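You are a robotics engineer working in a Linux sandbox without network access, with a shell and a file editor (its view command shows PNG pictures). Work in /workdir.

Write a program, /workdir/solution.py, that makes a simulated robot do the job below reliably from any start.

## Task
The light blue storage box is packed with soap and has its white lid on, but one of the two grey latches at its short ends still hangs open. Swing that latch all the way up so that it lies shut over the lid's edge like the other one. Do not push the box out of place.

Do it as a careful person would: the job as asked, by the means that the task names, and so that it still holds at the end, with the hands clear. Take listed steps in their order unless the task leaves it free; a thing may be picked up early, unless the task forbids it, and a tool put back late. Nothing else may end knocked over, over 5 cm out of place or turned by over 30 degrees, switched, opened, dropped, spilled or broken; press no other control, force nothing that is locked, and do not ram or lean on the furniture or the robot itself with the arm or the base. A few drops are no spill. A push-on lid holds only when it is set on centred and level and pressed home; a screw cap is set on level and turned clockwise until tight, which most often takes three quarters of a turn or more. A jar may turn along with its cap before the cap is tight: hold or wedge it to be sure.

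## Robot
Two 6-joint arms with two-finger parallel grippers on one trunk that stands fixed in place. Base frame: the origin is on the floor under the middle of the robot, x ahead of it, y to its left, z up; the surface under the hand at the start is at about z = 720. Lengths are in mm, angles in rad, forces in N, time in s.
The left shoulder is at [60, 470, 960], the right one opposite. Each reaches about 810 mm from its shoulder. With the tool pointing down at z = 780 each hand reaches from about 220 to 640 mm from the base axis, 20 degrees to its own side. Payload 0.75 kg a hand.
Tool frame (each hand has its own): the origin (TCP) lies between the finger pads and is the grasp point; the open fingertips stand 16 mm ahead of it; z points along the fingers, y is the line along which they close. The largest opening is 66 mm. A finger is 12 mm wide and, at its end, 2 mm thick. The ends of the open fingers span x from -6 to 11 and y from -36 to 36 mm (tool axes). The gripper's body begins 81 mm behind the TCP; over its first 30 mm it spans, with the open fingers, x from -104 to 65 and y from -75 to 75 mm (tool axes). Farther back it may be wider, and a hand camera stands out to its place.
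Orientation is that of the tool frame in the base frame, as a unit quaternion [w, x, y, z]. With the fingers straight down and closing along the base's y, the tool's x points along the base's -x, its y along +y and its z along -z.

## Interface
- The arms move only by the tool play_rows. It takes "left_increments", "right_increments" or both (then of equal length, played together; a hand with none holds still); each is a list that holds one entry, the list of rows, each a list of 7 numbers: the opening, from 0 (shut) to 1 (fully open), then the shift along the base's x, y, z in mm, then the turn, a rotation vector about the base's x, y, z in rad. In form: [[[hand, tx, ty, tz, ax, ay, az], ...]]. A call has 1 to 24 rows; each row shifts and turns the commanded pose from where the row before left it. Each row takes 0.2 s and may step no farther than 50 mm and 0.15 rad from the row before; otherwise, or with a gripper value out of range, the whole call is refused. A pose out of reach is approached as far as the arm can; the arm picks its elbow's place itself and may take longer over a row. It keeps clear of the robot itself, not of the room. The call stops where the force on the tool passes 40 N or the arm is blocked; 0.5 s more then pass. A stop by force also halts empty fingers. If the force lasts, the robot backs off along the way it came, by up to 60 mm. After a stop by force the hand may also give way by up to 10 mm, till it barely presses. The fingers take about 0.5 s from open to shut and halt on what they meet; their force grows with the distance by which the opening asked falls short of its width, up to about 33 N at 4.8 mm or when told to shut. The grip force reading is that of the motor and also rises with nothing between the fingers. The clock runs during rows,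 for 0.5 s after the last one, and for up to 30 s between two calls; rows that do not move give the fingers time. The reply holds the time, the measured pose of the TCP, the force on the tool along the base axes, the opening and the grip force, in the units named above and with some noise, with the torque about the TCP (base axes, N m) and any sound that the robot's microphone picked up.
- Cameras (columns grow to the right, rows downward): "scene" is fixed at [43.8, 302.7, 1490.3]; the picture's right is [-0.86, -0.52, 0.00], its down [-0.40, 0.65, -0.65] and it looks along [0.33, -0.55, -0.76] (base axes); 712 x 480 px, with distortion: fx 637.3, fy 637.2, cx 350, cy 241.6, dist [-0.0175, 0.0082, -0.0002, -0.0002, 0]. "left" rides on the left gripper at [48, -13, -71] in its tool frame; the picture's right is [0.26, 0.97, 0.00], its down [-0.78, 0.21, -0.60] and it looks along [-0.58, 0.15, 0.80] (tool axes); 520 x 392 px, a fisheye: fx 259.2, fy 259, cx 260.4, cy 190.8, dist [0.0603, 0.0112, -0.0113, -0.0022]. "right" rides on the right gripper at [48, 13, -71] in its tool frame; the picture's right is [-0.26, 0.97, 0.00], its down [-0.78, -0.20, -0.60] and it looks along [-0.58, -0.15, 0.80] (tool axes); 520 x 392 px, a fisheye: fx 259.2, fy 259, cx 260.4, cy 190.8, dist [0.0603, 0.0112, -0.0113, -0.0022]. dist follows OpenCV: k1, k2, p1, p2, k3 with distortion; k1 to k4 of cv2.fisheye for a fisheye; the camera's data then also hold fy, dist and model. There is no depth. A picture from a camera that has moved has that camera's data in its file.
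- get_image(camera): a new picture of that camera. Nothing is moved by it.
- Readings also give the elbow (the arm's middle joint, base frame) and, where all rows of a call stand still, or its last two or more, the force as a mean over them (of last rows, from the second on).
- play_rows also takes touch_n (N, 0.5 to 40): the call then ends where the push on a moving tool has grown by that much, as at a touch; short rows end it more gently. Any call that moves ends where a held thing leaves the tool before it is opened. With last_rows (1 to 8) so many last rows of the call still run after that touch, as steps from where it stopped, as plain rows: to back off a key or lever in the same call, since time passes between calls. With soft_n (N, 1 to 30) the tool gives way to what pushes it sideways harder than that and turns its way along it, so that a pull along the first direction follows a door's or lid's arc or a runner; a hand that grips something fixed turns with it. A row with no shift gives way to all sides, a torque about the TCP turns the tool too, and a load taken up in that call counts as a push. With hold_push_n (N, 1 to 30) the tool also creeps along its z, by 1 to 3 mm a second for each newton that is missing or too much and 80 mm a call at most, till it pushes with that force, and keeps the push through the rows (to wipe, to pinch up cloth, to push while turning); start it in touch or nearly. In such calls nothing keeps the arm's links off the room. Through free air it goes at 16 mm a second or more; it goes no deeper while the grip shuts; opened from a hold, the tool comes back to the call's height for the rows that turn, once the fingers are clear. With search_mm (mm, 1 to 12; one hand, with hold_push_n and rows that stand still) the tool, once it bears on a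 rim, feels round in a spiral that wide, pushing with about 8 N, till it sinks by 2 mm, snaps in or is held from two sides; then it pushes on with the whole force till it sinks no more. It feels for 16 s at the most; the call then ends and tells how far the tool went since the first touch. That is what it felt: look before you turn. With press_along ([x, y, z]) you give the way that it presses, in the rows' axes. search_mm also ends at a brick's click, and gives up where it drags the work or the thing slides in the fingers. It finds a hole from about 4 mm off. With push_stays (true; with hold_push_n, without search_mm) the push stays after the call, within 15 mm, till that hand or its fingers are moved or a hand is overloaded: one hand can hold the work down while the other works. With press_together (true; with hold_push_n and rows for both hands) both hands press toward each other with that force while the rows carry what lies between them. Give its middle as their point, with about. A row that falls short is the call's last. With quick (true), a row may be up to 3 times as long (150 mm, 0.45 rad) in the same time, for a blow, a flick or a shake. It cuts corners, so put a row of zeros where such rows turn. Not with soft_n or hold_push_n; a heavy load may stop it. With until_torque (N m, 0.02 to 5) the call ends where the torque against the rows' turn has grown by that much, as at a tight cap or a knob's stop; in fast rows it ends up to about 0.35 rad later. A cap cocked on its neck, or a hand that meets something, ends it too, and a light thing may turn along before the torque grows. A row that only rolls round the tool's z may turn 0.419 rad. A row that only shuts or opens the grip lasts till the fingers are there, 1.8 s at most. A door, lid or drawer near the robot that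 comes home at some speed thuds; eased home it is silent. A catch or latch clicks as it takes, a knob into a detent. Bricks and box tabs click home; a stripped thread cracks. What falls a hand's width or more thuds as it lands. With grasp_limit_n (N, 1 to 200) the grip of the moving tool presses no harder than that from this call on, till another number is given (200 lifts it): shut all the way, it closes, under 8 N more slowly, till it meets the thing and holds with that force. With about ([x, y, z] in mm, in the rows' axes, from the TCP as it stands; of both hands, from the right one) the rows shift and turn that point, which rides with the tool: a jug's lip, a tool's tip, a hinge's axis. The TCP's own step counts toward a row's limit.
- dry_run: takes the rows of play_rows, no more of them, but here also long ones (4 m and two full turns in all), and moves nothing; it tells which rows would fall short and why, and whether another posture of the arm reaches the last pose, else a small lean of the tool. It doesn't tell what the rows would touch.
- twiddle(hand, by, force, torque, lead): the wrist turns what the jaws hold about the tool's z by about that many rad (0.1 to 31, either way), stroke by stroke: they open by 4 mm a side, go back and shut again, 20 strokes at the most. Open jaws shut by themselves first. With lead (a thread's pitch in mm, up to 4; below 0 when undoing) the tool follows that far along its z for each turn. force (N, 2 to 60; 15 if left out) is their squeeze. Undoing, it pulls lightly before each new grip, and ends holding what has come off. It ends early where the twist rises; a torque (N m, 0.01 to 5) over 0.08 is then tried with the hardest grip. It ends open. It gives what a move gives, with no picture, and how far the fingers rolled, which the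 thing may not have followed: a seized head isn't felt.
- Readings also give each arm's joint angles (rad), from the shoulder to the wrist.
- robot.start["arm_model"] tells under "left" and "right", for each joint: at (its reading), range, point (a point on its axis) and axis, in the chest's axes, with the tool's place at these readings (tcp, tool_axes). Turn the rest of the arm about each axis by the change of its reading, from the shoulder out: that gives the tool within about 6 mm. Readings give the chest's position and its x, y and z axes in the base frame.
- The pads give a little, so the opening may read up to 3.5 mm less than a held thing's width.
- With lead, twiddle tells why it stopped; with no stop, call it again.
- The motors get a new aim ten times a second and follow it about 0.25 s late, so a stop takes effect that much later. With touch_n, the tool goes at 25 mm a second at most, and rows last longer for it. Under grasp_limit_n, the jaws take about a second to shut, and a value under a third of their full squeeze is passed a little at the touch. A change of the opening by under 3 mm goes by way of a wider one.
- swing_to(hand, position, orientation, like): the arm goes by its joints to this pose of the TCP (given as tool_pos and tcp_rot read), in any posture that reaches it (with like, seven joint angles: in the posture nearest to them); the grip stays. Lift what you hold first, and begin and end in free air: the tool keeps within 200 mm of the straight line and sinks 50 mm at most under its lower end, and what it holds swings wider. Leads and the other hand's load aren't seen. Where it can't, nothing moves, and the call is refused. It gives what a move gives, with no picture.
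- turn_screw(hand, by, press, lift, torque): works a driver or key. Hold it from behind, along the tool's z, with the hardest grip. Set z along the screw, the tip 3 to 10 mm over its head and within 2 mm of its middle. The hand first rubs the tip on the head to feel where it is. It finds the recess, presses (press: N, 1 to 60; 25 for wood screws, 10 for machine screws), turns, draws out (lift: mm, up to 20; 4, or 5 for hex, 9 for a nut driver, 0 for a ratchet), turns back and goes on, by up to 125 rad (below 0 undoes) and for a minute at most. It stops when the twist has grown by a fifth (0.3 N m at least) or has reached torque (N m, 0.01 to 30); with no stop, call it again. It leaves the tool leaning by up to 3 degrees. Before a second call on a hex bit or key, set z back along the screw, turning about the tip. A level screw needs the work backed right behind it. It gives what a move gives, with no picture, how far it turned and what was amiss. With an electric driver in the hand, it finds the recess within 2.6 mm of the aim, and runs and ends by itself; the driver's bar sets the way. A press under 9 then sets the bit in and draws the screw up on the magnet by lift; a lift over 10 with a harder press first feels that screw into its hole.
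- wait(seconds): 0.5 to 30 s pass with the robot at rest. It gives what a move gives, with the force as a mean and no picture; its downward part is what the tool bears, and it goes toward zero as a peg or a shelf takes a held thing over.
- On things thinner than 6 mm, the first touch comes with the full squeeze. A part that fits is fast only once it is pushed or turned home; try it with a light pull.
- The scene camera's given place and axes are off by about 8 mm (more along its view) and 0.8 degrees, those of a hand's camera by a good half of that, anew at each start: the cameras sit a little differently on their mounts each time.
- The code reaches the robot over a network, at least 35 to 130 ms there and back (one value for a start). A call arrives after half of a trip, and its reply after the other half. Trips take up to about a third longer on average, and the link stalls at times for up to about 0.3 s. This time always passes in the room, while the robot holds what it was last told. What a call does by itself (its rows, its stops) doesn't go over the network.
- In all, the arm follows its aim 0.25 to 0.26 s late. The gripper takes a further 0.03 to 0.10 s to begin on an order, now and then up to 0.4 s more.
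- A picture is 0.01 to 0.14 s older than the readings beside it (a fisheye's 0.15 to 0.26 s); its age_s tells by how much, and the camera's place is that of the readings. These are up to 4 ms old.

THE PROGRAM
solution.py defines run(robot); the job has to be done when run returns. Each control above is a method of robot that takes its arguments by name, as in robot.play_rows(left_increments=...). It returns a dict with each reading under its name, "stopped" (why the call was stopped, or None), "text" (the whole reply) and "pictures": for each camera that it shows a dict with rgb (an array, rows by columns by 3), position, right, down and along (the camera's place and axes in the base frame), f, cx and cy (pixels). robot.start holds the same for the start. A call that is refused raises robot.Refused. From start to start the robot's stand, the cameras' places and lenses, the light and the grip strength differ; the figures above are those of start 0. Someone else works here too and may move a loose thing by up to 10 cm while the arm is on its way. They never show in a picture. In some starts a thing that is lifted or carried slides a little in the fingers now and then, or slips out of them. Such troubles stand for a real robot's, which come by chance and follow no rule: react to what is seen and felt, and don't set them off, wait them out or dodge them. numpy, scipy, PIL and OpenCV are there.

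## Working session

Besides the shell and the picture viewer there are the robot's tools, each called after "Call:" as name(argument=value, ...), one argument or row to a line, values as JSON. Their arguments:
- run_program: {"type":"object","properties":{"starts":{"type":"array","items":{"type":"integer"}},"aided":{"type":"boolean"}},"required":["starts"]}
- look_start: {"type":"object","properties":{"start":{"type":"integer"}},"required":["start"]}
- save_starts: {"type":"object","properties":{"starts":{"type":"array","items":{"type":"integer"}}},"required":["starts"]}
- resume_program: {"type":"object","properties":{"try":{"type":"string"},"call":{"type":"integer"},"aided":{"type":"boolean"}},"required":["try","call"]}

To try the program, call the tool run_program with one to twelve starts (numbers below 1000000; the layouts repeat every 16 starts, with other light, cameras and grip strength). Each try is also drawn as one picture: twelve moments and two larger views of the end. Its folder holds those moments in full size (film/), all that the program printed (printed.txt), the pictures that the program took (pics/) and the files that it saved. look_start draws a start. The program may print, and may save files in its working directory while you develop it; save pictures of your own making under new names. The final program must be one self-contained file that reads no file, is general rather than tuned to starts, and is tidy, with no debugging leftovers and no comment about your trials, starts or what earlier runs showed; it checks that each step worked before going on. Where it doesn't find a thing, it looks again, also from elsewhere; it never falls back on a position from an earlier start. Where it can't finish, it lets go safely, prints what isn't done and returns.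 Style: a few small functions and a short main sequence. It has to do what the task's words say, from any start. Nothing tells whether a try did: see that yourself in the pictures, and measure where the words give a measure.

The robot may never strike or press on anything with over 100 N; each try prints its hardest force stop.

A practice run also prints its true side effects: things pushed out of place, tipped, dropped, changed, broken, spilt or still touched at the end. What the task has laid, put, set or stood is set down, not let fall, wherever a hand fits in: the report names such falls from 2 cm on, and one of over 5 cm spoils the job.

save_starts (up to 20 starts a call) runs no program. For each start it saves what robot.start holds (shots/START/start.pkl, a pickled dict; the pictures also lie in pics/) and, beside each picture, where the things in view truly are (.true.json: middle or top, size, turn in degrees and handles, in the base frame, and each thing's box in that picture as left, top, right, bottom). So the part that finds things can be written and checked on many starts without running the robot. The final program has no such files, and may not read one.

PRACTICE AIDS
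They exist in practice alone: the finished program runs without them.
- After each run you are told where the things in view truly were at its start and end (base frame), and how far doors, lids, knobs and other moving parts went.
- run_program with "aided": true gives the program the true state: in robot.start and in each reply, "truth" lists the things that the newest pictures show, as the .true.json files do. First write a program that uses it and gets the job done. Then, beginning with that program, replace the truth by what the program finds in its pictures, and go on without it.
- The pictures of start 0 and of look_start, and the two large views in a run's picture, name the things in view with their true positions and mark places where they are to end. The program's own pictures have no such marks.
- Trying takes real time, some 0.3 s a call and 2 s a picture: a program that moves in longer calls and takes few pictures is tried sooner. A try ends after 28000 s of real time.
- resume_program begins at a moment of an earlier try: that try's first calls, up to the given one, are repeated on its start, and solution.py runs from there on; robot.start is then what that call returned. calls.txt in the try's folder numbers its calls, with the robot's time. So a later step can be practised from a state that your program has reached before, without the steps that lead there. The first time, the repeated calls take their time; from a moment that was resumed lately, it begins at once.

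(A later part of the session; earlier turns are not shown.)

View /workdir/v/scene0.png

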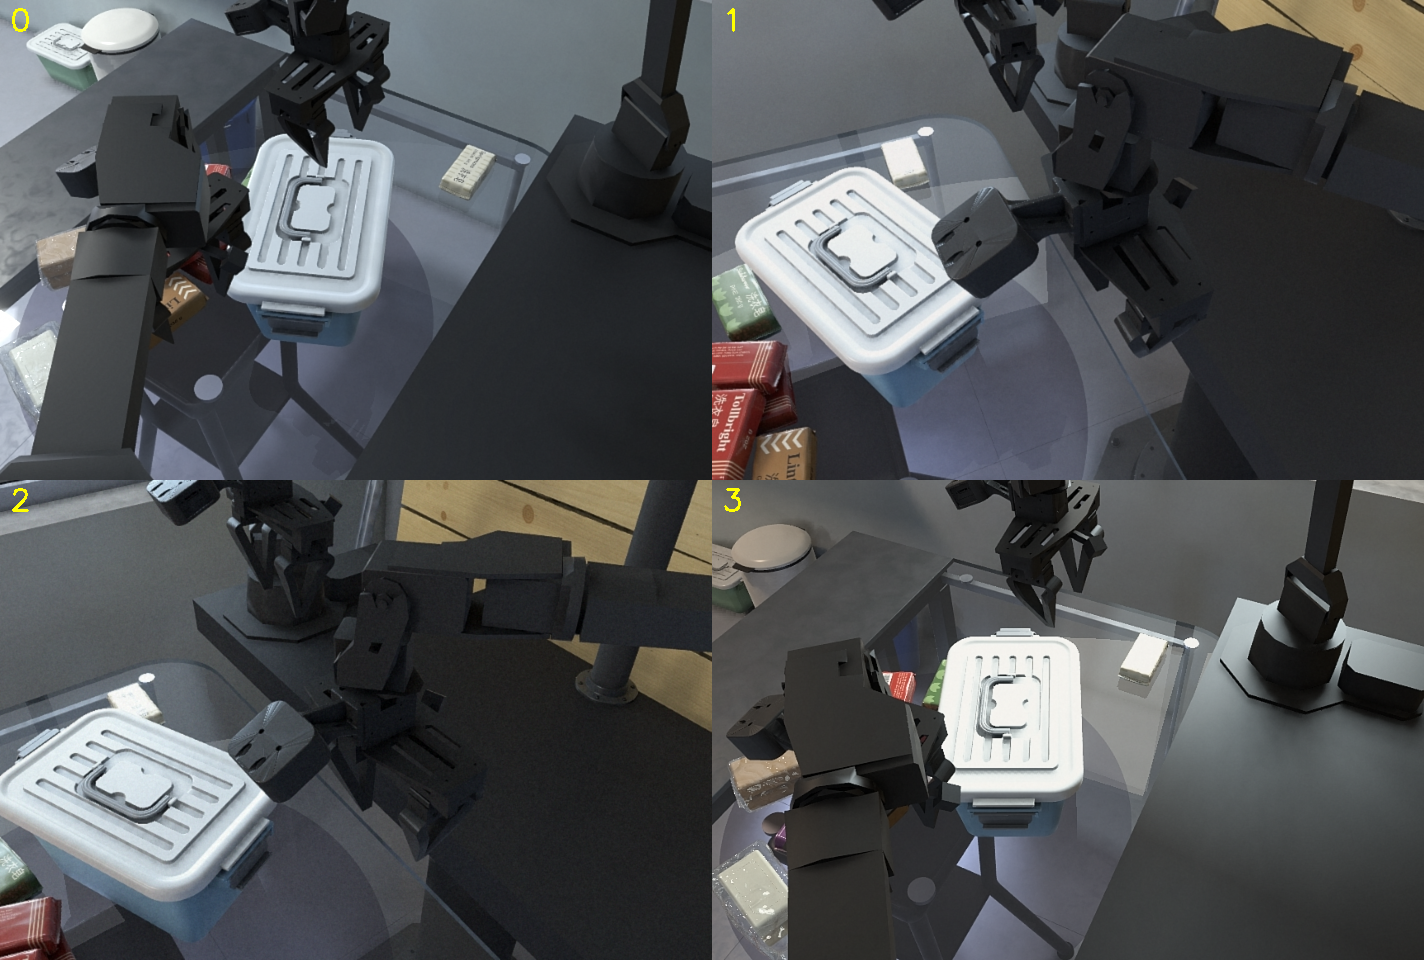

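View /workdir/v/scene1.png

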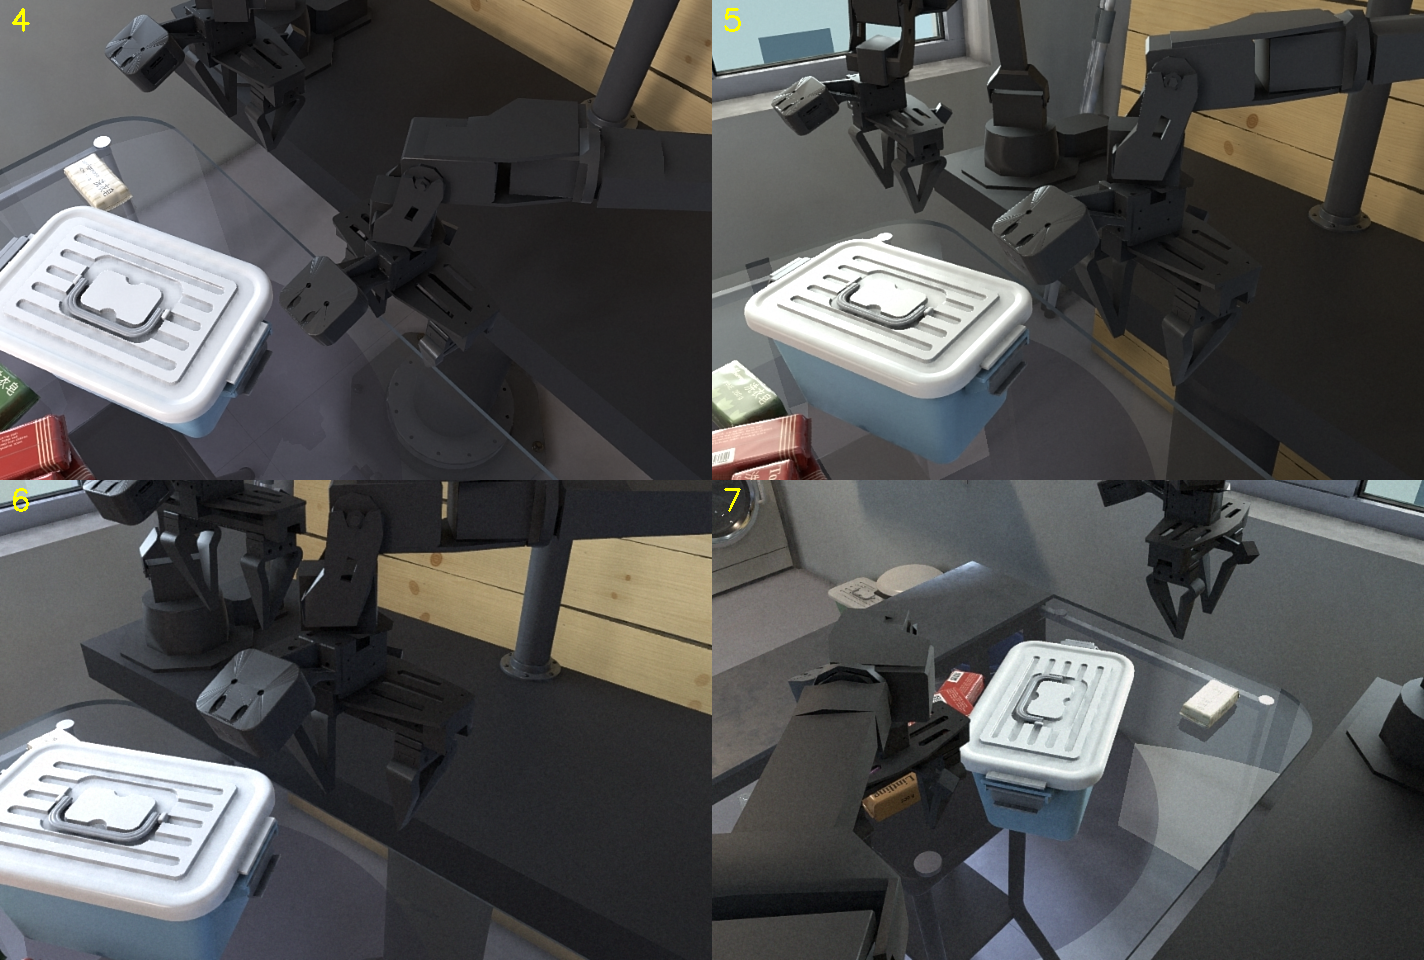

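View /workdir/v/scene2.png

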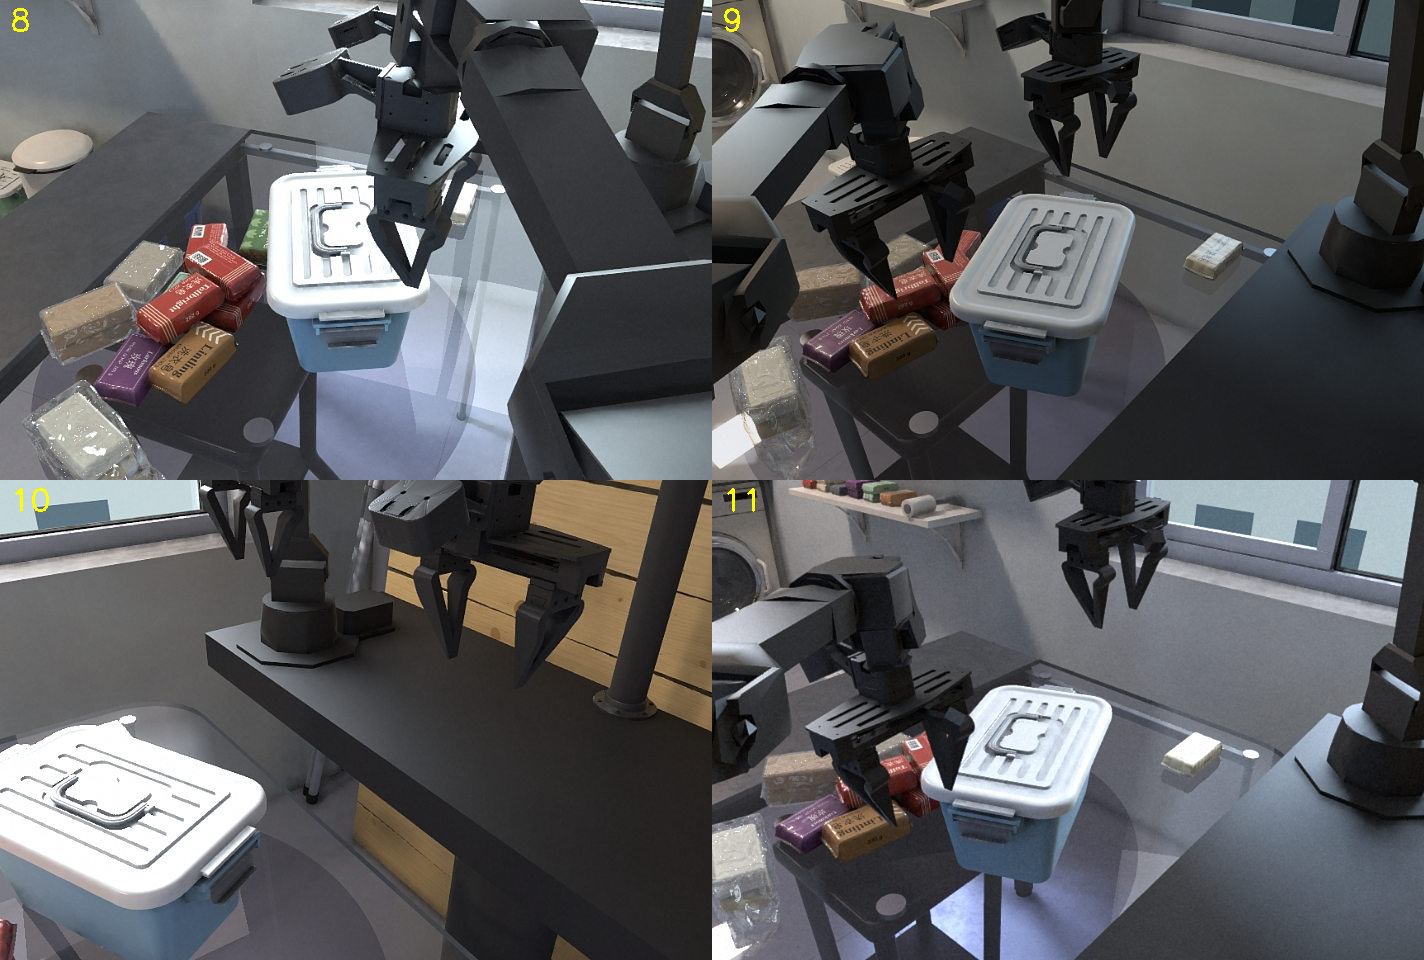

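View /workdir/v/scene3.png

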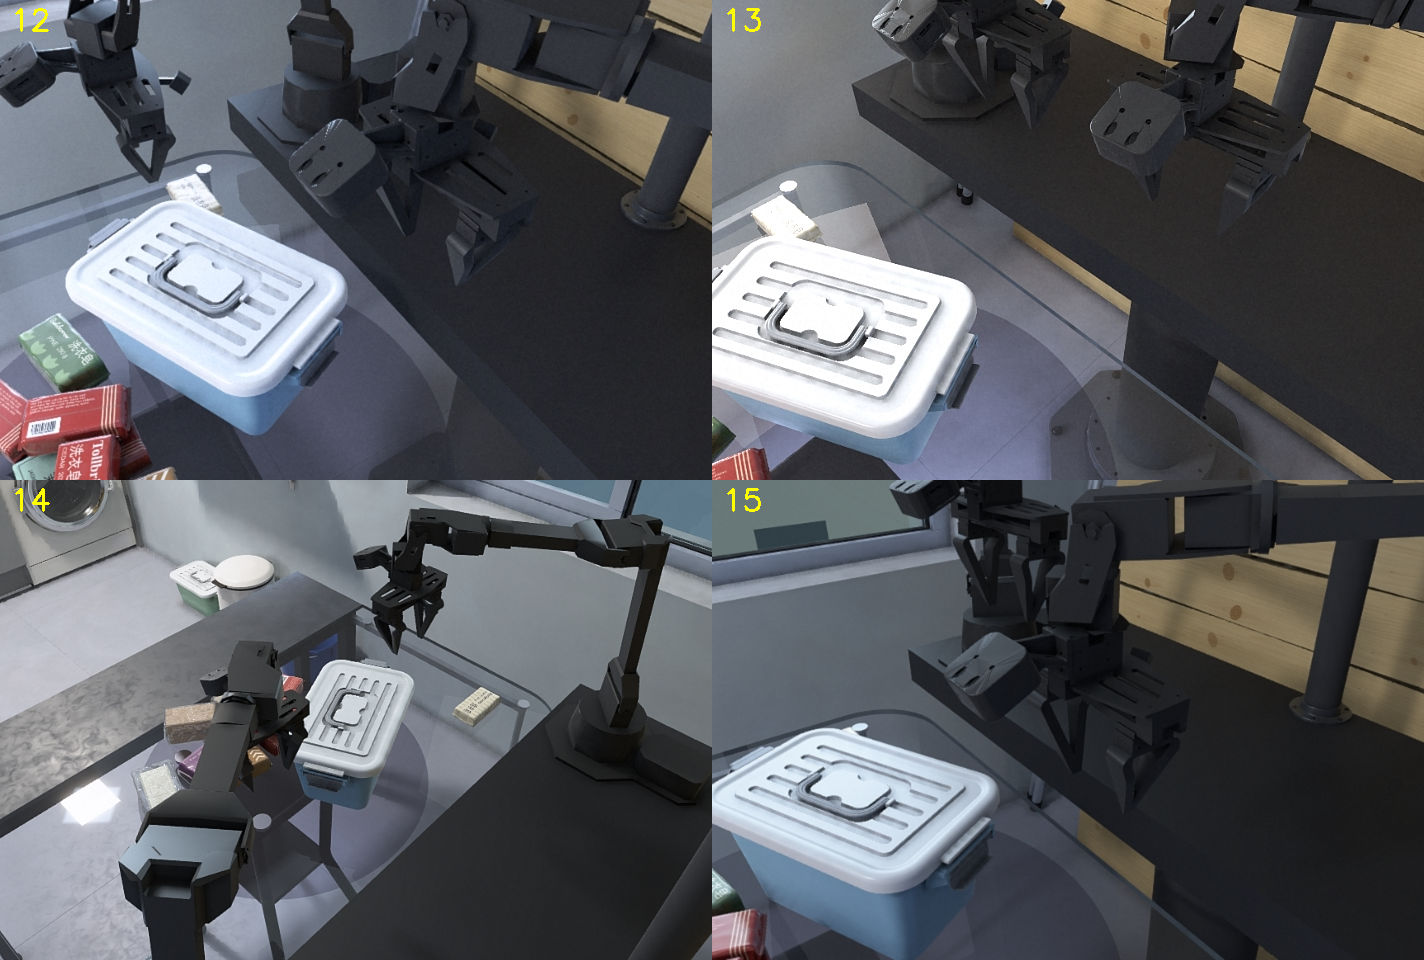

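```bash
cd /workdir; cat > tr.py <<'E'
import json,pickle,glob,numpy as np
def truth(s):
    T={};others=[]
    for c in ['scene','left','right']:
        for t in json.load(open(f'shots/{s}/pics/000_{c}.true.json'))['things']:
            if 'soap' in t['name'] or 'bag' in t['name']:
                if not any(o['centre']==t['centre'] for o in others): others.append(t)
            else: T[t['name']]=t
    return T,others
def start(s): return pickle.load(open(f'shots/{s}/start.pkl','rb'))
E
python3 -c "
from tr import *
for s in range(16):
    T,o=truth(s); d=start(s)
    print(s,'L',d['left_tool_pos'],'R',d['right_tool_pos'],'cam',d['pictures']['scene']['position'],d['pictures']['scene']['along'],d['pictures']['scene']['f'], d['chest position'])
    for k,t in T.items():
        print('    ',k,{a:b for a,b in t.items() if a not in('name','box','moves')})
"
```

```text
0 L [342.9, 88.0, 1010.5] R [329.3, -130.4, 1056.1] cam [  43.8  302.7 1490.3] [ 0.3344 -0.5526 -0.7634] 637.3 [-0.0, -0.1, 960.1]
     blue box right latch {'centre': [331.0, -29.0, 831.0], 'handles': [[333.0, -32.0, 821.0]], 'axis': [-0.91, -0.42, 0.0], 'pivot': [330.0, -27.0, 846.0], 'now': 168.0, 'shut_open': [0.0, 168.0]}
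     box lid {'centre': [397.0, -170.0, 870.0], 'size': [322.0, 200.0, 21.0], 'yaw': 115.0, 'tilt': 0, 'foot_top_z': [859.0, 880.0]}
     lid carry handle {'centre': [420.0, -159.0, 877.0], 'handles': [[429.0, -155.0, 877.0]], 'axis': [0.42, -0.91, 0.0], 'pivot': [397.0, -170.0, 877.0], 'now': -0.0, 'shut_open': [0.0, 90.0]}
     storage box {'centre': [397.0, -170.0, 795.0], 'size': [322.0, 190.0, 150.0], 'yaw': 115.0, 'tilt': 0, 'foot_top_z': [720.0, 870.0]}
     blue box left latch {'centre': [466.0, -318.0, 860.0], 'handles': [[469.0, -323.0, 869.0]], 'axis': [0.91, 0.42, 0.0], 'pivot': [464.0, -313.0, 846.0], 'now': 0.0, 'shut_open': [0.0, 168.0]}
1 L [326.5, 138.0, 1051.4] R [309.3, -172.5, 1056.7] cam [ 476.7  394.3 1428.4] [-0.2596 -0.6316 -0.7305] 637.3 [0.0, -0.1, 960.3]
     blue box right latch {'centre': [431.0, -29.0, 831.0], 'handles': [[433.0, -32.0, 821.0]], 'axis': [-0.91, -0.42, 0.0], 'pivot': [430.0, -27.0, 846.0], 'now': 168.0, 'shut_open': [0.0, 168.0]}
     box lid {'centre': [497.0, -170.0, 870.0], 'size': [322.0, 200.0, 21.0], 'yaw': 115.0, 'tilt': 0, 'foot_top_z': [859.0, 880.0]}
     lid carry handle {'centre': [520.0, -159.0, 877.0], 'handles': [[529.0, -155.0, 877.0]], 'axis': [0.42, -0.91, 0.0], 'pivot': [497.0, -170.0, 877.0], 'now': -0.0, 'shut_open': [0.0, 90.0]}
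     storage box {'centre': [497.0, -170.0, 795.0], 'size': [322.0, 190.0, 150.0], 'yaw': 115.0, 'tilt': 0, 'foot_top_z': [720.0, 870.0]}
     blue box left latch {'centre': [566.0, -318.0, 860.0], 'handles': [[569.0, -323.0, 869.0]], 'axis': [0.91, 0.42, 0.0], 'pivot': [564.0, -313.0, 846.0], 'now': 0.0, 'shut_open': [0.0, 168.0]}
2 L [327.3, 136.1, 1022.6] R [261.9, -125.1, 1086.2] cam [ 555.4  384.8 1390.6] [-0.4538 -0.6203 -0.6397] 637.3 [0.0, -0.1, 959.9]
     blue box right latch {'centre': [381.0, -29.0, 831.0], 'handles': [[383.0, -32.0, 821.0]], 'axis': [-0.91, -0.42, 0.0], 'pivot': [380.0, -27.0, 846.0], 'now': 168.0, 'shut_open': [0.0, 168.0]}
     box lid {'centre': [447.0, -170.0, 870.0], 'size': [322.0, 200.0, 21.0], 'yaw': 115.0, 'tilt': 0, 'foot_top_z': [859.0, 880.0]}
     lid carry handle {'centre': [470.0, -159.0, 877.0], 'handles': [[479.0, -155.0, 877.0]], 'axis': [0.42, -0.91, 0.0], 'pivot': [447.0, -170.0, 877.0], 'now': -0.0, 'shut_open': [0.0, 90.0]}
     storage box {'centre': [447.0, -170.0, 795.0], 'size': [322.0, 190.0, 150.0], 'yaw': 115.0, 'tilt': 0, 'foot_top_z': [720.0, 870.0]}
     blue box left latch {'centre': [516.0, -318.0, 860.0], 'handles': [[518.0, -323.0, 869.0]], 'axis': [0.91, 0.42, 0.0], 'pivot': [514.0, -313.0, 846.0], 'now': 0.0, 'shut_open': [0.0, 168.0]}
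3 L [320.9, 150.5, 1041.7] R [317.3, -157.4, 1083.9] cam [  76.8  353.5 1520.8] [ 0.2676 -0.6104 -0.7455] 637.3 [-0.1, -0.1, 960.1]
     blue box right latch {'centre': [331.0, -29.0, 831.0], 'handles': [[333.0, -32.0, 821.0]], 'axis': [-0.91, -0.42, 0.0], 'pivot': [330.0, -27.0, 846.0], 'now': 168.0, 'shut_open': [0.0, 168.0]}
     box lid {'centre': [397.0, -170.0, 870.0], 'size': [322.0, 200.0, 21.0], 'yaw': 115.0, 'tilt': 0, 'foot_top_z': [859.0, 880.0]}
     lid carry handle {'centre': [420.0, -159.0, 877.0], 'handles': [[429.0, -155.0, 877.0]], 'axis': [0.42, -0.91, 0.0], 'pivot': [397.0, -170.0, 877.0], 'now': -0.0, 'shut_open': [0.0, 90.0]}
     storage box {'centre': [397.0, -170.0, 795.0], 'size': [322.0, 190.0, 150.0], 'yaw': 115.0, 'tilt': 0, 'foot_top_z': [720.0, 870.0]}
     blue box left latch {'centre': [466.0, -318.0, 860.0], 'handles': [[468.0, -323.0, 869.0]], 'axis': [0.91, 0.42, 0.0], 'pivot': [464.0, -313.0, 846.0], 'now': 0.0, 'shut_open': [0.0, 168.0]}
4 L [337.9, 104.4, 973.8] R [319.1, -153.8, 1038.4] cam [ 573.1  264.3 1471.5] [-0.4096 -0.4506 -0.7932] 637.3 [-0.1, -0.2, 960.0]
     blue box right latch {'centre': [431.0, -29.0, 831.0], 'handles': [[433.0, -32.0, 821.0]], 'axis': [-0.91, -0.42, 0.0], 'pivot': [430.0, -27.0, 846.0], 'now': 168.0, 'shut_open': [0.0, 168.0]}
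     box lid {'centre': [497.0, -170.0, 870.0], 'size': [322.0, 200.0, 21.0], 'yaw': 115.0, 'tilt': 0, 'foot_top_z': [859.0, 880.0]}
     lid carry handle {'centre': [520.0, -159.0, 877.0], 'handles': [[529.0, -155.0, 877.0]], 'axis': [0.42, -0.91, 0.0], 'pivot': [497.0, -170.0, 877.0], 'now': -0.0, 'shut_open': [0.0, 90.0]}
     storage box {'centre': [497.0, -170.0, 795.0], 'size': [322.0, 190.0, 150.0], 'yaw': 115.0, 'tilt': 0, 'foot_top_z': [720.0, 870.0]}
     blue box left latch {'centre': [566.0, -318.0, 860.0], 'handles': [[568.0, -323.0, 869.0]], 'axis': [0.91, 0.42, 0.0], 'pivot': [564.0, -313.0, 846.0], 'now': 0.0, 'shut_open': [0.0, 168.0]}
5 L [378.9, 176.4, 997.1] R [399.3, -193.8, 994.6] cam [ 650.3  432.2 1298.2] [-0.5158 -0.6943 -0.5019] 637.3 [0.0, 0.0, 960.0]
     blue box right latch {'centre': [381.0, -29.0, 831.0], 'handles': [[383.0, -32.0, 821.0]], 'axis': [-0.91, -0.42, 0.0], 'pivot': [380.0, -27.0, 846.0], 'now': 168.0, 'shut_open': [0.0, 168.0]}
     box lid {'centre': [447.0, -170.0, 870.0], 'size': [322.0, 200.0, 21.0], 'yaw': 115.0, 'tilt': 0, 'foot_top_z': [859.0, 880.0]}
     lid carry handle {'centre': [470.0, -159.0, 877.0], 'handles': [[479.0, -155.0, 877.0]], 'axis': [0.42, -0.91, 0.0], 'pivot': [447.0, -170.0, 877.0], 'now': -0.0, 'shut_open': [0.0, 90.0]}
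     storage box {'centre': [447.0, -170.0, 795.0], 'size': [322.0, 190.0, 150.0], 'yaw': 115.0, 'tilt': 0, 'foot_top_z': [720.0, 870.0]}
     blue box left latch {'centre': [516.0, -318.0, 860.0], 'handles': [[518.0, -323.0, 869.0]], 'axis': [0.91, 0.42, 0.0], 'pivot': [514.0, -313.0, 846.0], 'now': 0.0, 'shut_open': [0.0, 168.0]}
6 L [338.1, 105.3, 1008.4] R [271.4, -101.9, 1075.5] cam [ 630.8  327.8 1319.7] [-0.6371 -0.5283 -0.5612] 637.3 [-0.1, 0.0, 960.1]
     blue box right latch {'centre': [331.0, -29.0, 831.0], 'handles': [[333.0, -32.0, 821.0]], 'axis': [-0.91, -0.42, 0.0], 'pivot': [330.0, -27.0, 846.0], 'now': 168.0, 'shut_open': [0.0, 168.0]}
     box lid {'centre': [397.0, -170.0, 870.0], 'size': [322.0, 200.0, 21.0], 'yaw': 115.0, 'tilt': 0, 'foot_top_z': [859.0, 880.0]}
     lid carry handle {'centre': [420.0, -159.0, 877.0], 'handles': [[429.0, -155.0, 877.0]], 'axis': [0.42, -0.91, 0.0], 'pivot': [397.0, -170.0, 877.0], 'now': -0.0, 'shut_open': [0.0, 90.0]}
     storage box {'centre': [397.0, -170.0, 795.0], 'size': [322.0, 190.0, 150.0], 'yaw': 115.0, 'tilt': 0, 'foot_top_z': [720.0, 870.0]}
     blue box left latch {'centre': [466.0, -318.0, 860.0], 'handles': [[468.0, -323.0, 869.0]], 'axis': [0.91, 0.42, 0.0], 'pivot': [464.0, -313.0, 846.0], 'now': 0.0, 'shut_open': [0.0, 168.0]}
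7 L [384.8, 163.7, 973.6] R [306.9, -177.0, 1082.7] cam [  26.6  371.7 1418.2] [ 0.5042 -0.5971 -0.6239] 637.3 [0.2, -0.1, 959.9]
     blue box right latch {'centre': [431.0, -29.0, 831.0], 'handles': [[433.0, -32.0, 821.0]], 'axis': [-0.91, -0.42, 0.0], 'pivot': [430.0, -27.0, 846.0], 'now': 168.0, 'shut_open': [0.0, 168.0]}
     box lid {'centre': [497.0, -170.0, 870.0], 'size': [322.0, 200.0, 21.0], 'yaw': 115.0, 'tilt': 0, 'foot_top_z': [859.0, 880.0]}
     lid carry handle {'centre': [520.0, -159.0, 877.0], 'handles': [[529.0, -155.0, 877.0]], 'axis': [0.42, -0.91, 0.0], 'pivot': [497.0, -170.0, 877.0], 'now': -0.0, 'shut_open': [0.0, 90.0]}
     storage box {'centre': [497.0, -170.0, 795.0], 'size': [322.0, 190.0, 150.0], 'yaw': 115.0, 'tilt': 0, 'foot_top_z': [720.0, 870.0]}
     blue box left latch {'centre': [566.0, -318.0, 860.0], 'handles': [[568.0, -323.0, 869.0]], 'axis': [0.91, 0.42, 0.0], 'pivot': [564.0, -313.0, 846.0], 'now': 0.0, 'shut_open': [0.0, 168.0]}
8 L [276.6, 88.2, 1085.9] R [327.6, -134.6, 1044.2] cam [ 191.3  461.5 1383.7] [ 0.285  -0.744  -0.6043] 637.3 [-0.0, 0.0, 960.0]
     blue box right latch {'centre': [381.0, -29.0, 831.0], 'handles': [[383.0, -32.0, 821.0]], 'axis': [-0.91, -0.42, 0.0], 'pivot': [380.0, -27.0, 846.0], 'now': 168.0, 'shut_open': [0.0, 168.0]}
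     box lid {'centre': [447.0, -170.0, 870.0], 'size': [322.0, 200.0, 21.0], 'yaw': 115.0, 'tilt': 0, 'foot_top_z': [859.0, 880.0]}
     lid carry handle {'centre': [470.0, -159.0, 877.0], 'handles': [[479.0, -155.0, 877.0]], 'axis': [0.42, -0.91, 0.0], 'pivot': [447.0, -170.0, 877.0], 'now': -0.0, 'shut_open': [0.0, 90.0]}
     storage box {'centre': [447.0, -170.0, 795.0], 'size': [322.0, 190.0, 150.0], 'yaw': 115.0, 'tilt': 0, 'foot_top_z': [720.0, 870.0]}
     blue box left latch {'centre': [516.0, -318.0, 860.0], 'handles': [[518.0, -323.0, 869.0]], 'axis': [0.91, 0.42, 0.0], 'pivot': [514.0, -313.0, 846.0], 'now': 0.0, 'shut_open': [0.0, 168.0]}
9 L [341.2, 94.1, 1022.1] R [324.0, -143.8, 1056.2] cam [ -80.1  377.1 1374.8] [ 0.5216 -0.642  -0.5619] 637.3 [0.1, 0.1, 960.0]
     blue box right latch {'centre': [331.0, -29.0, 831.0], 'handles': [[333.0, -32.0, 821.0]], 'axis': [-0.91, -0.42, 0.0], 'pivot': [330.0, -27.0, 846.0], 'now': 168.0, 'shut_open': [0.0, 168.0]}
     box lid {'centre': [397.0, -170.0, 870.0], 'size': [322.0, 200.0, 21.0], 'yaw': 115.0, 'tilt': 0, 'foot_top_z': [859.0, 880.0]}
     lid carry handle {'centre': [420.0, -159.0, 877.0], 'handles': [[429.0, -155.0, 877.0]], 'axis': [0.42, -0.91, 0.0], 'pivot': [397.0, -170.0, 877.0], 'now': -0.0, 'shut_open': [0.0, 90.0]}
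     storage box {'centre': [397.0, -170.0, 795.0], 'size': [322.0, 190.0, 150.0], 'yaw': 115.0, 'tilt': 0, 'foot_top_z': [720.0, 870.0]}
     blue box left latch {'centre': [466.0, -318.0, 860.0], 'handles': [[468.0, -323.0, 869.0]], 'axis': [0.91, 0.42, 0.0], 'pivot': [464.0, -313.0, 846.0], 'now': 0.0, 'shut_open': [0.0, 168.0]}
10 L [267.2, 114.0, 1078.2] R [306.1, -178.4, 1098.6] cam [ 633.2  409.9 1282.1] [-0.5302 -0.689  -0.4941] 637.3 [0.0, -0.2, 960.1]
     blue box right latch {'centre': [431.0, -29.0, 831.0], 'handles': [[433.0, -32.0, 821.0]], 'axis': [-0.91, -0.42, 0.0], 'pivot': [430.0, -27.0, 846.0], 'now': 168.0, 'shut_open': [0.0, 168.0]}
     box lid {'centre': [497.0, -170.0, 870.0], 'size': [322.0, 200.0, 21.0], 'yaw': 115.0, 'tilt': 0, 'foot_top_z': [859.0, 880.0]}
     lid carry handle {'centre': [520.0, -159.0, 877.0], 'handles': [[529.0, -155.0, 877.0]], 'axis': [0.42, -0.91, 0.0], 'pivot': [497.0, -170.0, 877.0], 'now': -0.0, 'shut_open': [0.0, 90.0]}
     storage box {'centre': [497.0, -170.0, 795.0], 'size': [322.0, 190.0, 150.0], 'yaw': 115.0, 'tilt': 0, 'foot_top_z': [720.0, 870.0]}
     blue box left latch {'centre': [566.0, -318.0, 860.0], 'handles': [[568.0, -323.0, 869.0]], 'axis': [0.91, 0.42, 0.0], 'pivot': [564.0, -313.0, 846.0], 'now': 0.0, 'shut_open': [0.0, 168.0]}
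11 L [341.6, 91.0, 973.1] R [309.2, -172.5, 1097.2] cam [ -68.7  379.4 1327.1] [ 0.5665 -0.6616 -0.4913] 637.3 [0.0, -0.1, 960.2]
     blue box right latch {'centre': [381.0, -29.0, 831.0], 'handles': [[383.0, -32.0, 821.0]], 'axis': [-0.91, -0.42, 0.0], 'pivot': [380.0, -27.0, 846.0], 'now': 168.0, 'shut_open': [0.0, 168.0]}
     box lid {'centre': [447.0, -170.0, 870.0], 'size': [322.0, 200.0, 21.0], 'yaw': 115.0, 'tilt': 0, 'foot_top_z': [859.0, 880.0]}
     lid carry handle {'centre': [470.0, -159.0, 877.0], 'handles': [[479.0, -155.0, 877.0]], 'axis': [0.42, -0.91, 0.0], 'pivot': [447.0, -170.0, 877.0], 'now': -0.0, 'shut_open': [0.0, 90.0]}
     storage box {'centre': [447.0, -170.0, 795.0], 'size': [322.0, 190.0, 150.0], 'yaw': 115.0, 'tilt': 0, 'foot_top_z': [720.0, 870.0]}
     blue box left latch {'centre': [516.0, -318.0, 860.0], 'handles': [[519.0, -323.0, 869.0]], 'axis': [0.91, 0.42, 0.0], 'pivot': [514.0, -313.0, 846.0], 'now': 0.0, 'shut_open': [0.0, 168.0]}
12 L [280.9, 72.4, 1057.4] R [416.3, -254.4, 1008.7] cam [ 537.4  353.3 1399.1] [-0.3984 -0.6279 -0.6686] 637.3 [-0.1, -0.1, 960.0]
     blue box right latch {'centre': [331.0, -29.0, 831.0], 'handles': [[333.0, -32.0, 821.0]], 'axis': [-0.91, -0.42, 0.0], 'pivot': [330.0, -27.0, 846.0], 'now': 168.0, 'shut_open': [0.0, 168.0]}
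     box lid {'centre': [397.0, -170.0, 870.0], 'size': [322.0, 200.0, 21.0], 'yaw': 115.0, 'tilt': 0, 'foot_top_z': [859.0, 880.0]}
     lid carry handle {'centre': [420.0, -159.0, 877.0], 'handles': [[429.0, -155.0, 877.0]], 'axis': [0.42, -0.91, 0.0], 'pivot': [397.0, -170.0, 877.0], 'now': -0.0, 'shut_open': [0.0, 90.0]}
     blue box left latch {'centre': [466.0, -318.0, 860.0], 'handles': [[468.0, -323.0, 869.0]], 'axis': [0.91, 0.42, 0.0], 'pivot': [464.0, -313.0, 846.0], 'now': 0.0, 'shut_open': [0.0, 168.0]}
     storage box {'centre': [397.0, -170.0, 795.0], 'size': [322.0, 190.0, 150.0], 'yaw': 115.0, 'tilt': 0, 'foot_top_z': [720.0, 870.0]}
13 L [267.2, 114.2, 1070.1] R [271.1, -102.4, 1071.1] cam [ 630.4  302.6 1432.7] [-0.505  -0.4784 -0.7184] 637.3 [0.0, 0.1, 960.0]
     blue box right latch {'centre': [431.0, -29.0, 831.0], 'handles': [[433.0, -32.0, 821.0]], 'axis': [-0.91, -0.42, 0.0], 'pivot': [430.0, -27.0, 846.0], 'now': 168.0, 'shut_open': [0.0, 168.0]}
     box lid {'centre': [497.0, -170.0, 870.0], 'size': [322.0, 200.0, 21.0], 'yaw': 115.0, 'tilt': 0, 'foot_top_z': [859.0, 880.0]}
     lid carry handle {'centre': [520.0, -159.0, 877.0], 'handles': [[529.0, -155.0, 877.0]], 'axis': [0.42, -0.91, 0.0], 'pivot': [497.0, -170.0, 877.0], 'now': -0.0, 'shut_open': [0.0, 90.0]}
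     storage box {'centre': [497.0, -170.0, 795.0], 'size': [322.0, 190.0, 150.0], 'yaw': 115.0, 'tilt': 0, 'foot_top_z': [720.0, 870.0]}
     blue box left latch {'centre': [566.0, -318.0, 860.0], 'handles': [[568.0, -323.0, 869.0]], 'axis': [0.91, 0.42, 0.0], 'pivot': [564.0, -313.0, 846.0], 'now': 0.0, 'shut_open': [0.0, 168.0]}
14 L [334.4, 116.4, 1016.4] R [358.2, -216.3, 1071.7] cam [-181.2  495.1 1712. ] [ 0.4994 -0.5329 -0.6831] 637.3 [-0.1, -0.0, 960.1]
     blue box right latch {'centre': [381.0, -29.0, 831.0], 'handles': [[383.0, -32.0, 821.0]], 'axis': [-0.91, -0.42, 0.0], 'pivot': [380.0, -27.0, 846.0], 'now': 168.0, 'shut_open': [0.0, 168.0]}
     box lid {'centre': [447.0, -170.0, 870.0], 'size': [322.0, 200.0, 21.0], 'yaw': 115.0, 'tilt': 0, 'foot_top_z': [859.0, 880.0]}
     lid carry handle {'centre': [470.0, -159.0, 877.0], 'handles': [[479.0, -155.0, 877.0]], 'axis': [0.42, -0.91, 0.0], 'pivot': [447.0, -170.0, 877.0], 'now': -0.0, 'shut_open': [0.0, 90.0]}
     blue box left latch {'centre': [516.0, -318.0, 860.0], 'handles': [[519.0, -323.0, 869.0]], 'axis': [0.91, 0.42, 0.0], 'pivot': [514.0, -313.0, 846.0], 'now': 0.0, 'shut_open': [0.0, 168.0]}
     storage box {'centre': [447.0, -170.0, 795.0], 'size': [322.0, 190.0, 150.0], 'yaw': 115.0, 'tilt': 0, 'foot_top_z': [720.0, 870.0]}
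15 L [334.9, 115.4, 998.1] R [265.9, -115.3, 1073.0] cam [ 610.1  433.9 1274.8] [-0.5324 -0.691  -0.489 ] 637.3 [0.1, 0.1, 960.0]
     blue box right latch {'centre': [381.0, -29.0, 831.0], 'handles': [[383.0, -32.0, 821.0]], 'axis': [-0.91, -0.42, 0.0], 'pivot': [380.0, -27.0, 846.0], 'now': 168.0, 'shut_open': [0.0, 168.0]}
     box lid {'centre': [447.0, -170.0, 870.0], 'size': [322.0, 200.0, 21.0], 'yaw': 115.0, 'tilt': 0, 'foot_top_z': [859.0, 880.0]}
     lid carry handle {'centre': [470.0, -159.0, 877.0], 'handles': [[479.0, -155.0, 877.0]], 'axis': [0.42, -0.91, 0.0], 'pivot': [447.0, -170.0, 877.0], 'now': -0.0, 'shut_open': [0.0, 90.0]}
     storage box {'centre': [447.0, -170.0, 795.0], 'size': [322.0, 190.0, 150.0], 'yaw': 115.0, 'tilt': 0, 'foot_top_z': [720.0, 870.0]}
     blue box left latch {'centre': [516.0, -318.0, 860.0], 'handles': [[518.0, -323.0, 869.0]], 'axis': [0.91, 0.42, 0.0], 'pivot': [514.0, -313.0, 846.0], 'now': 0.0, 'shut_open': [0.0, 168.0]}
```

```bash
cd /workdir; cat > geo.py <<'E'
import numpy as np,cv2
def project(cam,P):
    P=np.asarray(P,float)
    R=np.array([cam['right'],cam['down'],cam['along']])
    q=(P-np.array(cam['position']))@R.T
    d=np.array(cam['dist'])
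    if cam['model']=='fisheye':
        r=np.hypot(q[...,0],q[...,1]); th=np.arctan2(r,q[...,2])
        td=th*(1+d[0]*th**2+d[1]*th**4+d[2]*th**6+d[3]*th**8)
        x=q[...,0]/r*td;y=q[...,1]/r*td
    else:
        x=q[...,0]/q[...,2];y=q[...,1]/q[...,2];r2=x*x+y*y
        k=1+d[0]*r2+d[1]*r2**2+d[4]*r2**3
        x,y=x*k+2*d[2]*x*y+d[3]*(r2+2*x*x),y*k+d[2]*(r2+2*y*y)+2*d[3]*x*y
    return np.stack([x*cam['f']+cam['cx'],y*cam['fy']+cam['cy']],-1)
E
python3 -c "
from tr import *; from geo import *
ims=[]
for s,n in [(5,'right'),(6,'right'),(10,'right'),(15,'right'),(8,'right'),(13,'right'),(5,'left'),(1,'left'),(12,'left')]:
    T,o=truth(s); d=start(s); c=d['pictures']['scene']
    p=project(c,T[f'blue box {n} latch']['pivot'])
    im=cv2.getRectSubPix(np.ascontiguousarray(c['rgb'][:,:,::-1]),(110,110),tuple(map(float,p)))
    im=(255*(im/255.)**0.7).astype(np.uint8)
    ims.append(cv2.resize(im,None,fx=4,fy=4,interpolation=cv2.INTER_CUBIC))
cv2.imwrite('v/z.png',np.vstack([np.hstack(ims[i:i+3]) for i in (0,3,6)]))
for s in range(3):
    T,o=truth(s)
    print([(t['centre'],t.get('size'),t.get('yaw')) for t in o])
"
```

```text
[([557.0, 178.0, 755.0], None, None), ([545.0, 5.0, 740.0], [115.0, 58.0, 40.0], 80.0), ([589.0, 166.0, 764.0], [104.0, 58.0, 29.0], 160.0), ([589.0, 165.0, 735.0], [104.0, 58.0, 29.0], 159.0), ([595.0, -53.0, 770.0], [115.0, 58.0, 35.0], 68.0), ([579.0, -142.0, 772.0], [115.0, 58.0, 35.0], 160.0), ([615.0, 39.0, 734.0], [109.0, 62.0, 29.0], 96.0), ([555.0, -125.0, 737.0], [115.0, 58.0, 35.0], 91.0), ([300.0, 400.0, 736.0], [119.0, 56.0, 32.0], 90.0), ([571.0, -266.0, 742.0], [123.0, 60.0, 44.0], 103.0), ([624.0, -95.0, 734.0], [109.0, 62.0, 29.0], 94.0)]
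[([400.0, 400.0, 736.0], [119.0, 56.0, 32.0], 90.0)]
[([350.0, 400.0, 736.0], [119.0, 56.0, 32.0], 90.0), ([607.0, 178.0, 755.0], None, None), ([639.0, 166.0, 764.0], [104.0, 58.0, 29.0], 160.0), ([595.0, 5.0, 740.0], [115.0, 58.0, 40.0], 80.0), ([639.0, 165.0, 735.0], [104.0, 58.0, 29.0], 159.0), ([645.0, -53.0, 770.0], [115.0, 58.0, 35.0], 67.0)]
```

View /workdir/v/z.png

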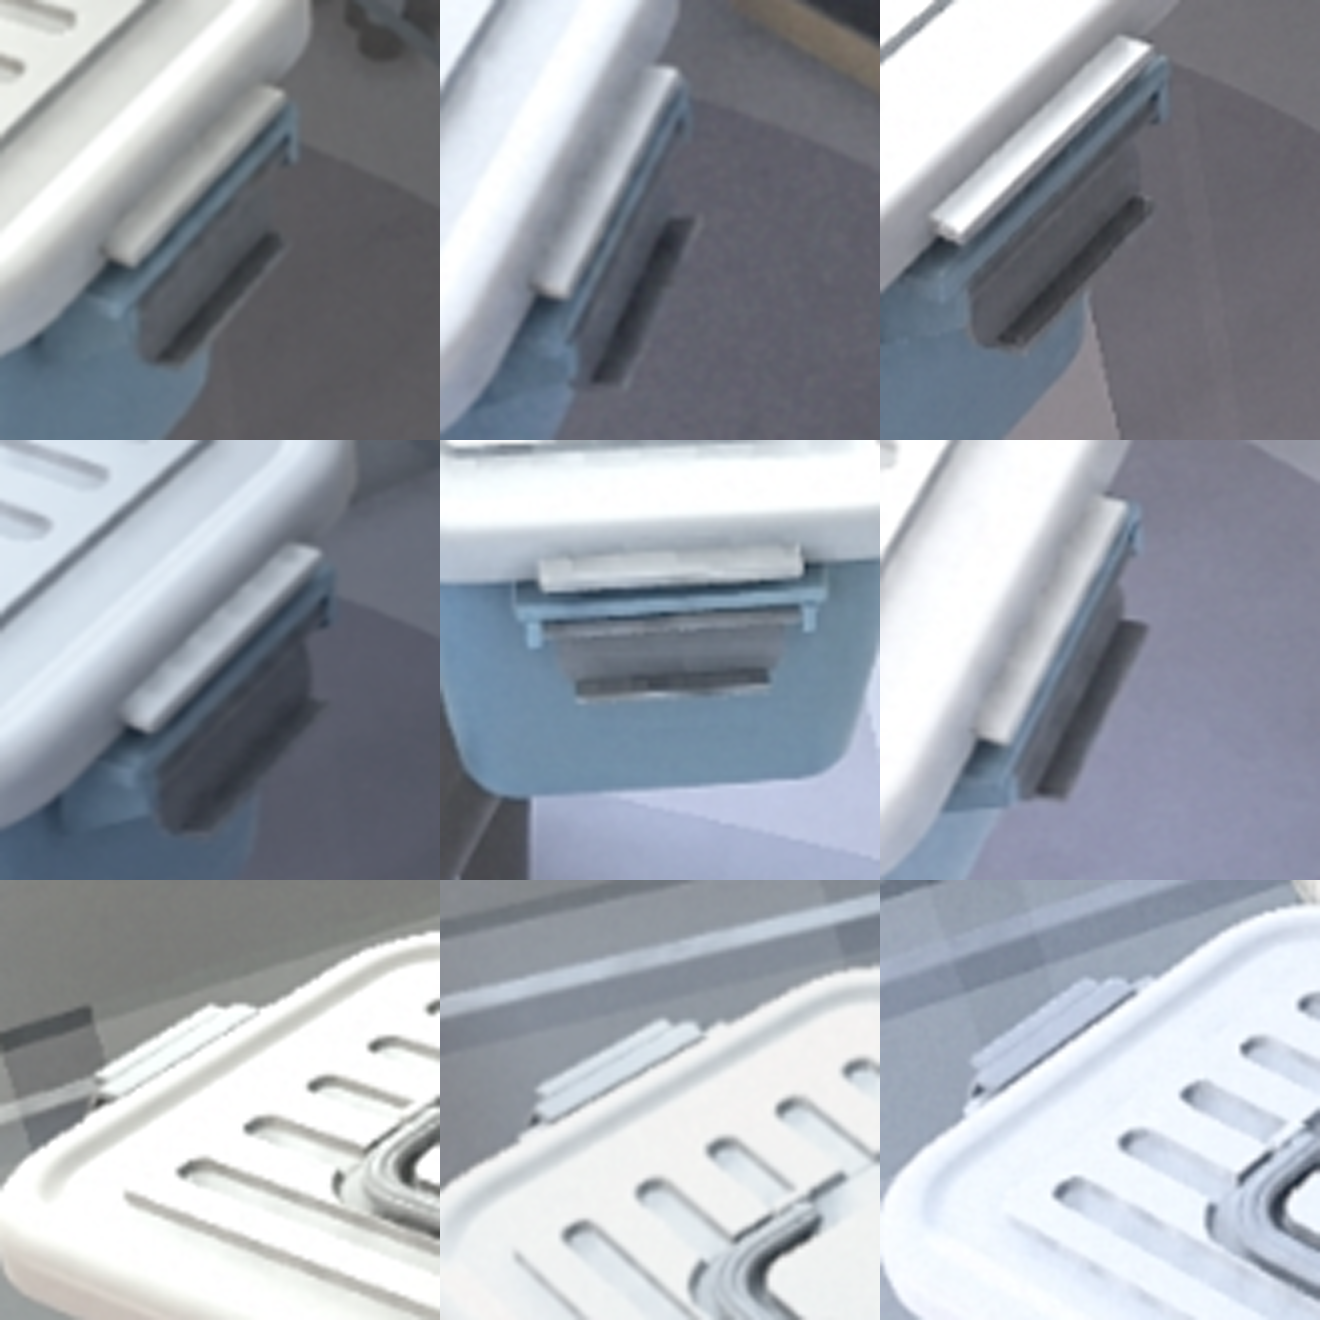

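```bash
cd /workdir; cat > common.py <<'E'
import numpy as np, pickle, cv2
from scipy.spatial.transform import Rotation as Rot
LOG=[]
def log(tag,r):
    LOG.append((tag,r)); pickle.dump(LOG,open('log.pkl','wb'))
def pose(r,h='left'):
    w,x,y,z=r[h+'_tcp_rot']; return np.array(r[h+'_tool_pos'],float),Rot.from_quat([x,y,z,w])
def thing(r,n):
    for t in r.get('truth') or []:
        if t['name']==n: return t
def tool_rot(out,pitch,roll=0):
    z=-out*np.cos(pitch)+np.array([0,0,-np.sin(pitch)])
    x=out*np.sin(pitch)+np.array([0,0,-np.cos(pitch)])
    return Rot.from_matrix(np.c_[x,np.cross(z,x),z])*Rot.from_rotvec([0,0,roll])
class Arm:
    def __init__(s,robot,h='left'):
        s.robot=robot;s.h=h;s.r=robot.start;s.p,s.R=pose(s.r,h);s.g=s.r[h+'_width']/66
    def go(s,p,R=None,g=None,step=30,rest=0,**kw):
        R=s.R if R is None else R; s.g=s.g if g is None else g
        d=np.array(p)-s.p; a=(R*s.R.inv()).as_rotvec()
        n=int(max(1,np.ceil(np.linalg.norm(d)/step),np.ceil(np.linalg.norm(a)/0.12)))
        rows=[[float(min(1,s.g)),*map(float,d/n),*map(float,a/n)]]*n+[[float(min(1,s.g)),0,0,0,0,0,0]]*rest
        for i in range(0,len(rows),24):
            s.r=s.robot.play_rows(**{s.h+'_increments':[rows[i:i+24]]},**kw)
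            if s.r['stopped']: print('STOP',s.r['stopped']);break
        s.p=np.array(p,float);s.R=R
        mp,mR=pose(s.r,s.h)
        print('t',s.r['time_s'],'cmd',s.p.round(1),'err',(mp-s.p).round(1),np.degrees((mR*R.inv()).as_rotvec()).round(1),'F',s.r[s.h+'_contact_force'],'w',s.r[s.h+'_width'],list(s.r.get('pictures',{})))
        return s.r
E
cat > main.py <<'E'
def run(robot):
    L=thing(robot.start,'blue box right latch'); lid=thing(robot.start,'box lid')
    y=np.radians(lid['yaw']); out=np.array([np.cos(y),np.sin(y),0]); up=np.array([0,0,1.]); side=np.cross(up,out)
    P=np.array(L['pivot']); a=Arm(robot); log('start',robot.start)
    def shot(tag,scene=False):
        r=robot.get_image(camera='left'); log(tag,r)
        print(tag,thing(r,'blue box right latch'), r.get('left_joint angles'))
        if scene: log(tag+'s',robot.get_image(camera='scene'))
    r=a.go(P+out*100+up*150,tool_rot(out,np.radians(80)),rest=2); print(r['text'], r.keys()); shot('a')
    a.go(P+out*100+up*60,tool_rot(out,np.radians(55)),rest=2); shot('b')
    a.go(P+out*100+up*0,tool_rot(out,np.radians(30)),rest=2); shot('c',True)
    a.go(P+out*55-up*10,tool_rot(out,np.radians(30)),rest=2); shot('d',True)
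    a.go(P+out*55-up*10,g=0,rest=4); shot('e',True)
    a.go(P+out*55-up*20,tool_rot(out,np.radians(10)),rest=2); shot('f',True)
    a.go(P+out*60+up*0,tool_rot(out,np.radians(35)),g=1,rest=2)
    o2=Rot.from_rotvec([0,0,-0.9]).apply(out)
    a.go(P+out*55-side*50+up*0,tool_rot(o2,np.radians(35)),g=1,rest=2); shot('g',True)
    o2=Rot.from_rotvec([0,0,-1.3]).apply(out)
    a.go(P+out*55-side*50+up*0,tool_rot(o2,np.radians(35)),g=0,rest=2)
    a.go(P+out*30-side*60+up*10,tool_rot(o2,np.radians(35)),g=0,rest=2); shot('h',True)
    r=robot.get_image(camera='left'); print(r['text'])
E
cat common.py main.py > solution.py
```

```text
(no output)
```

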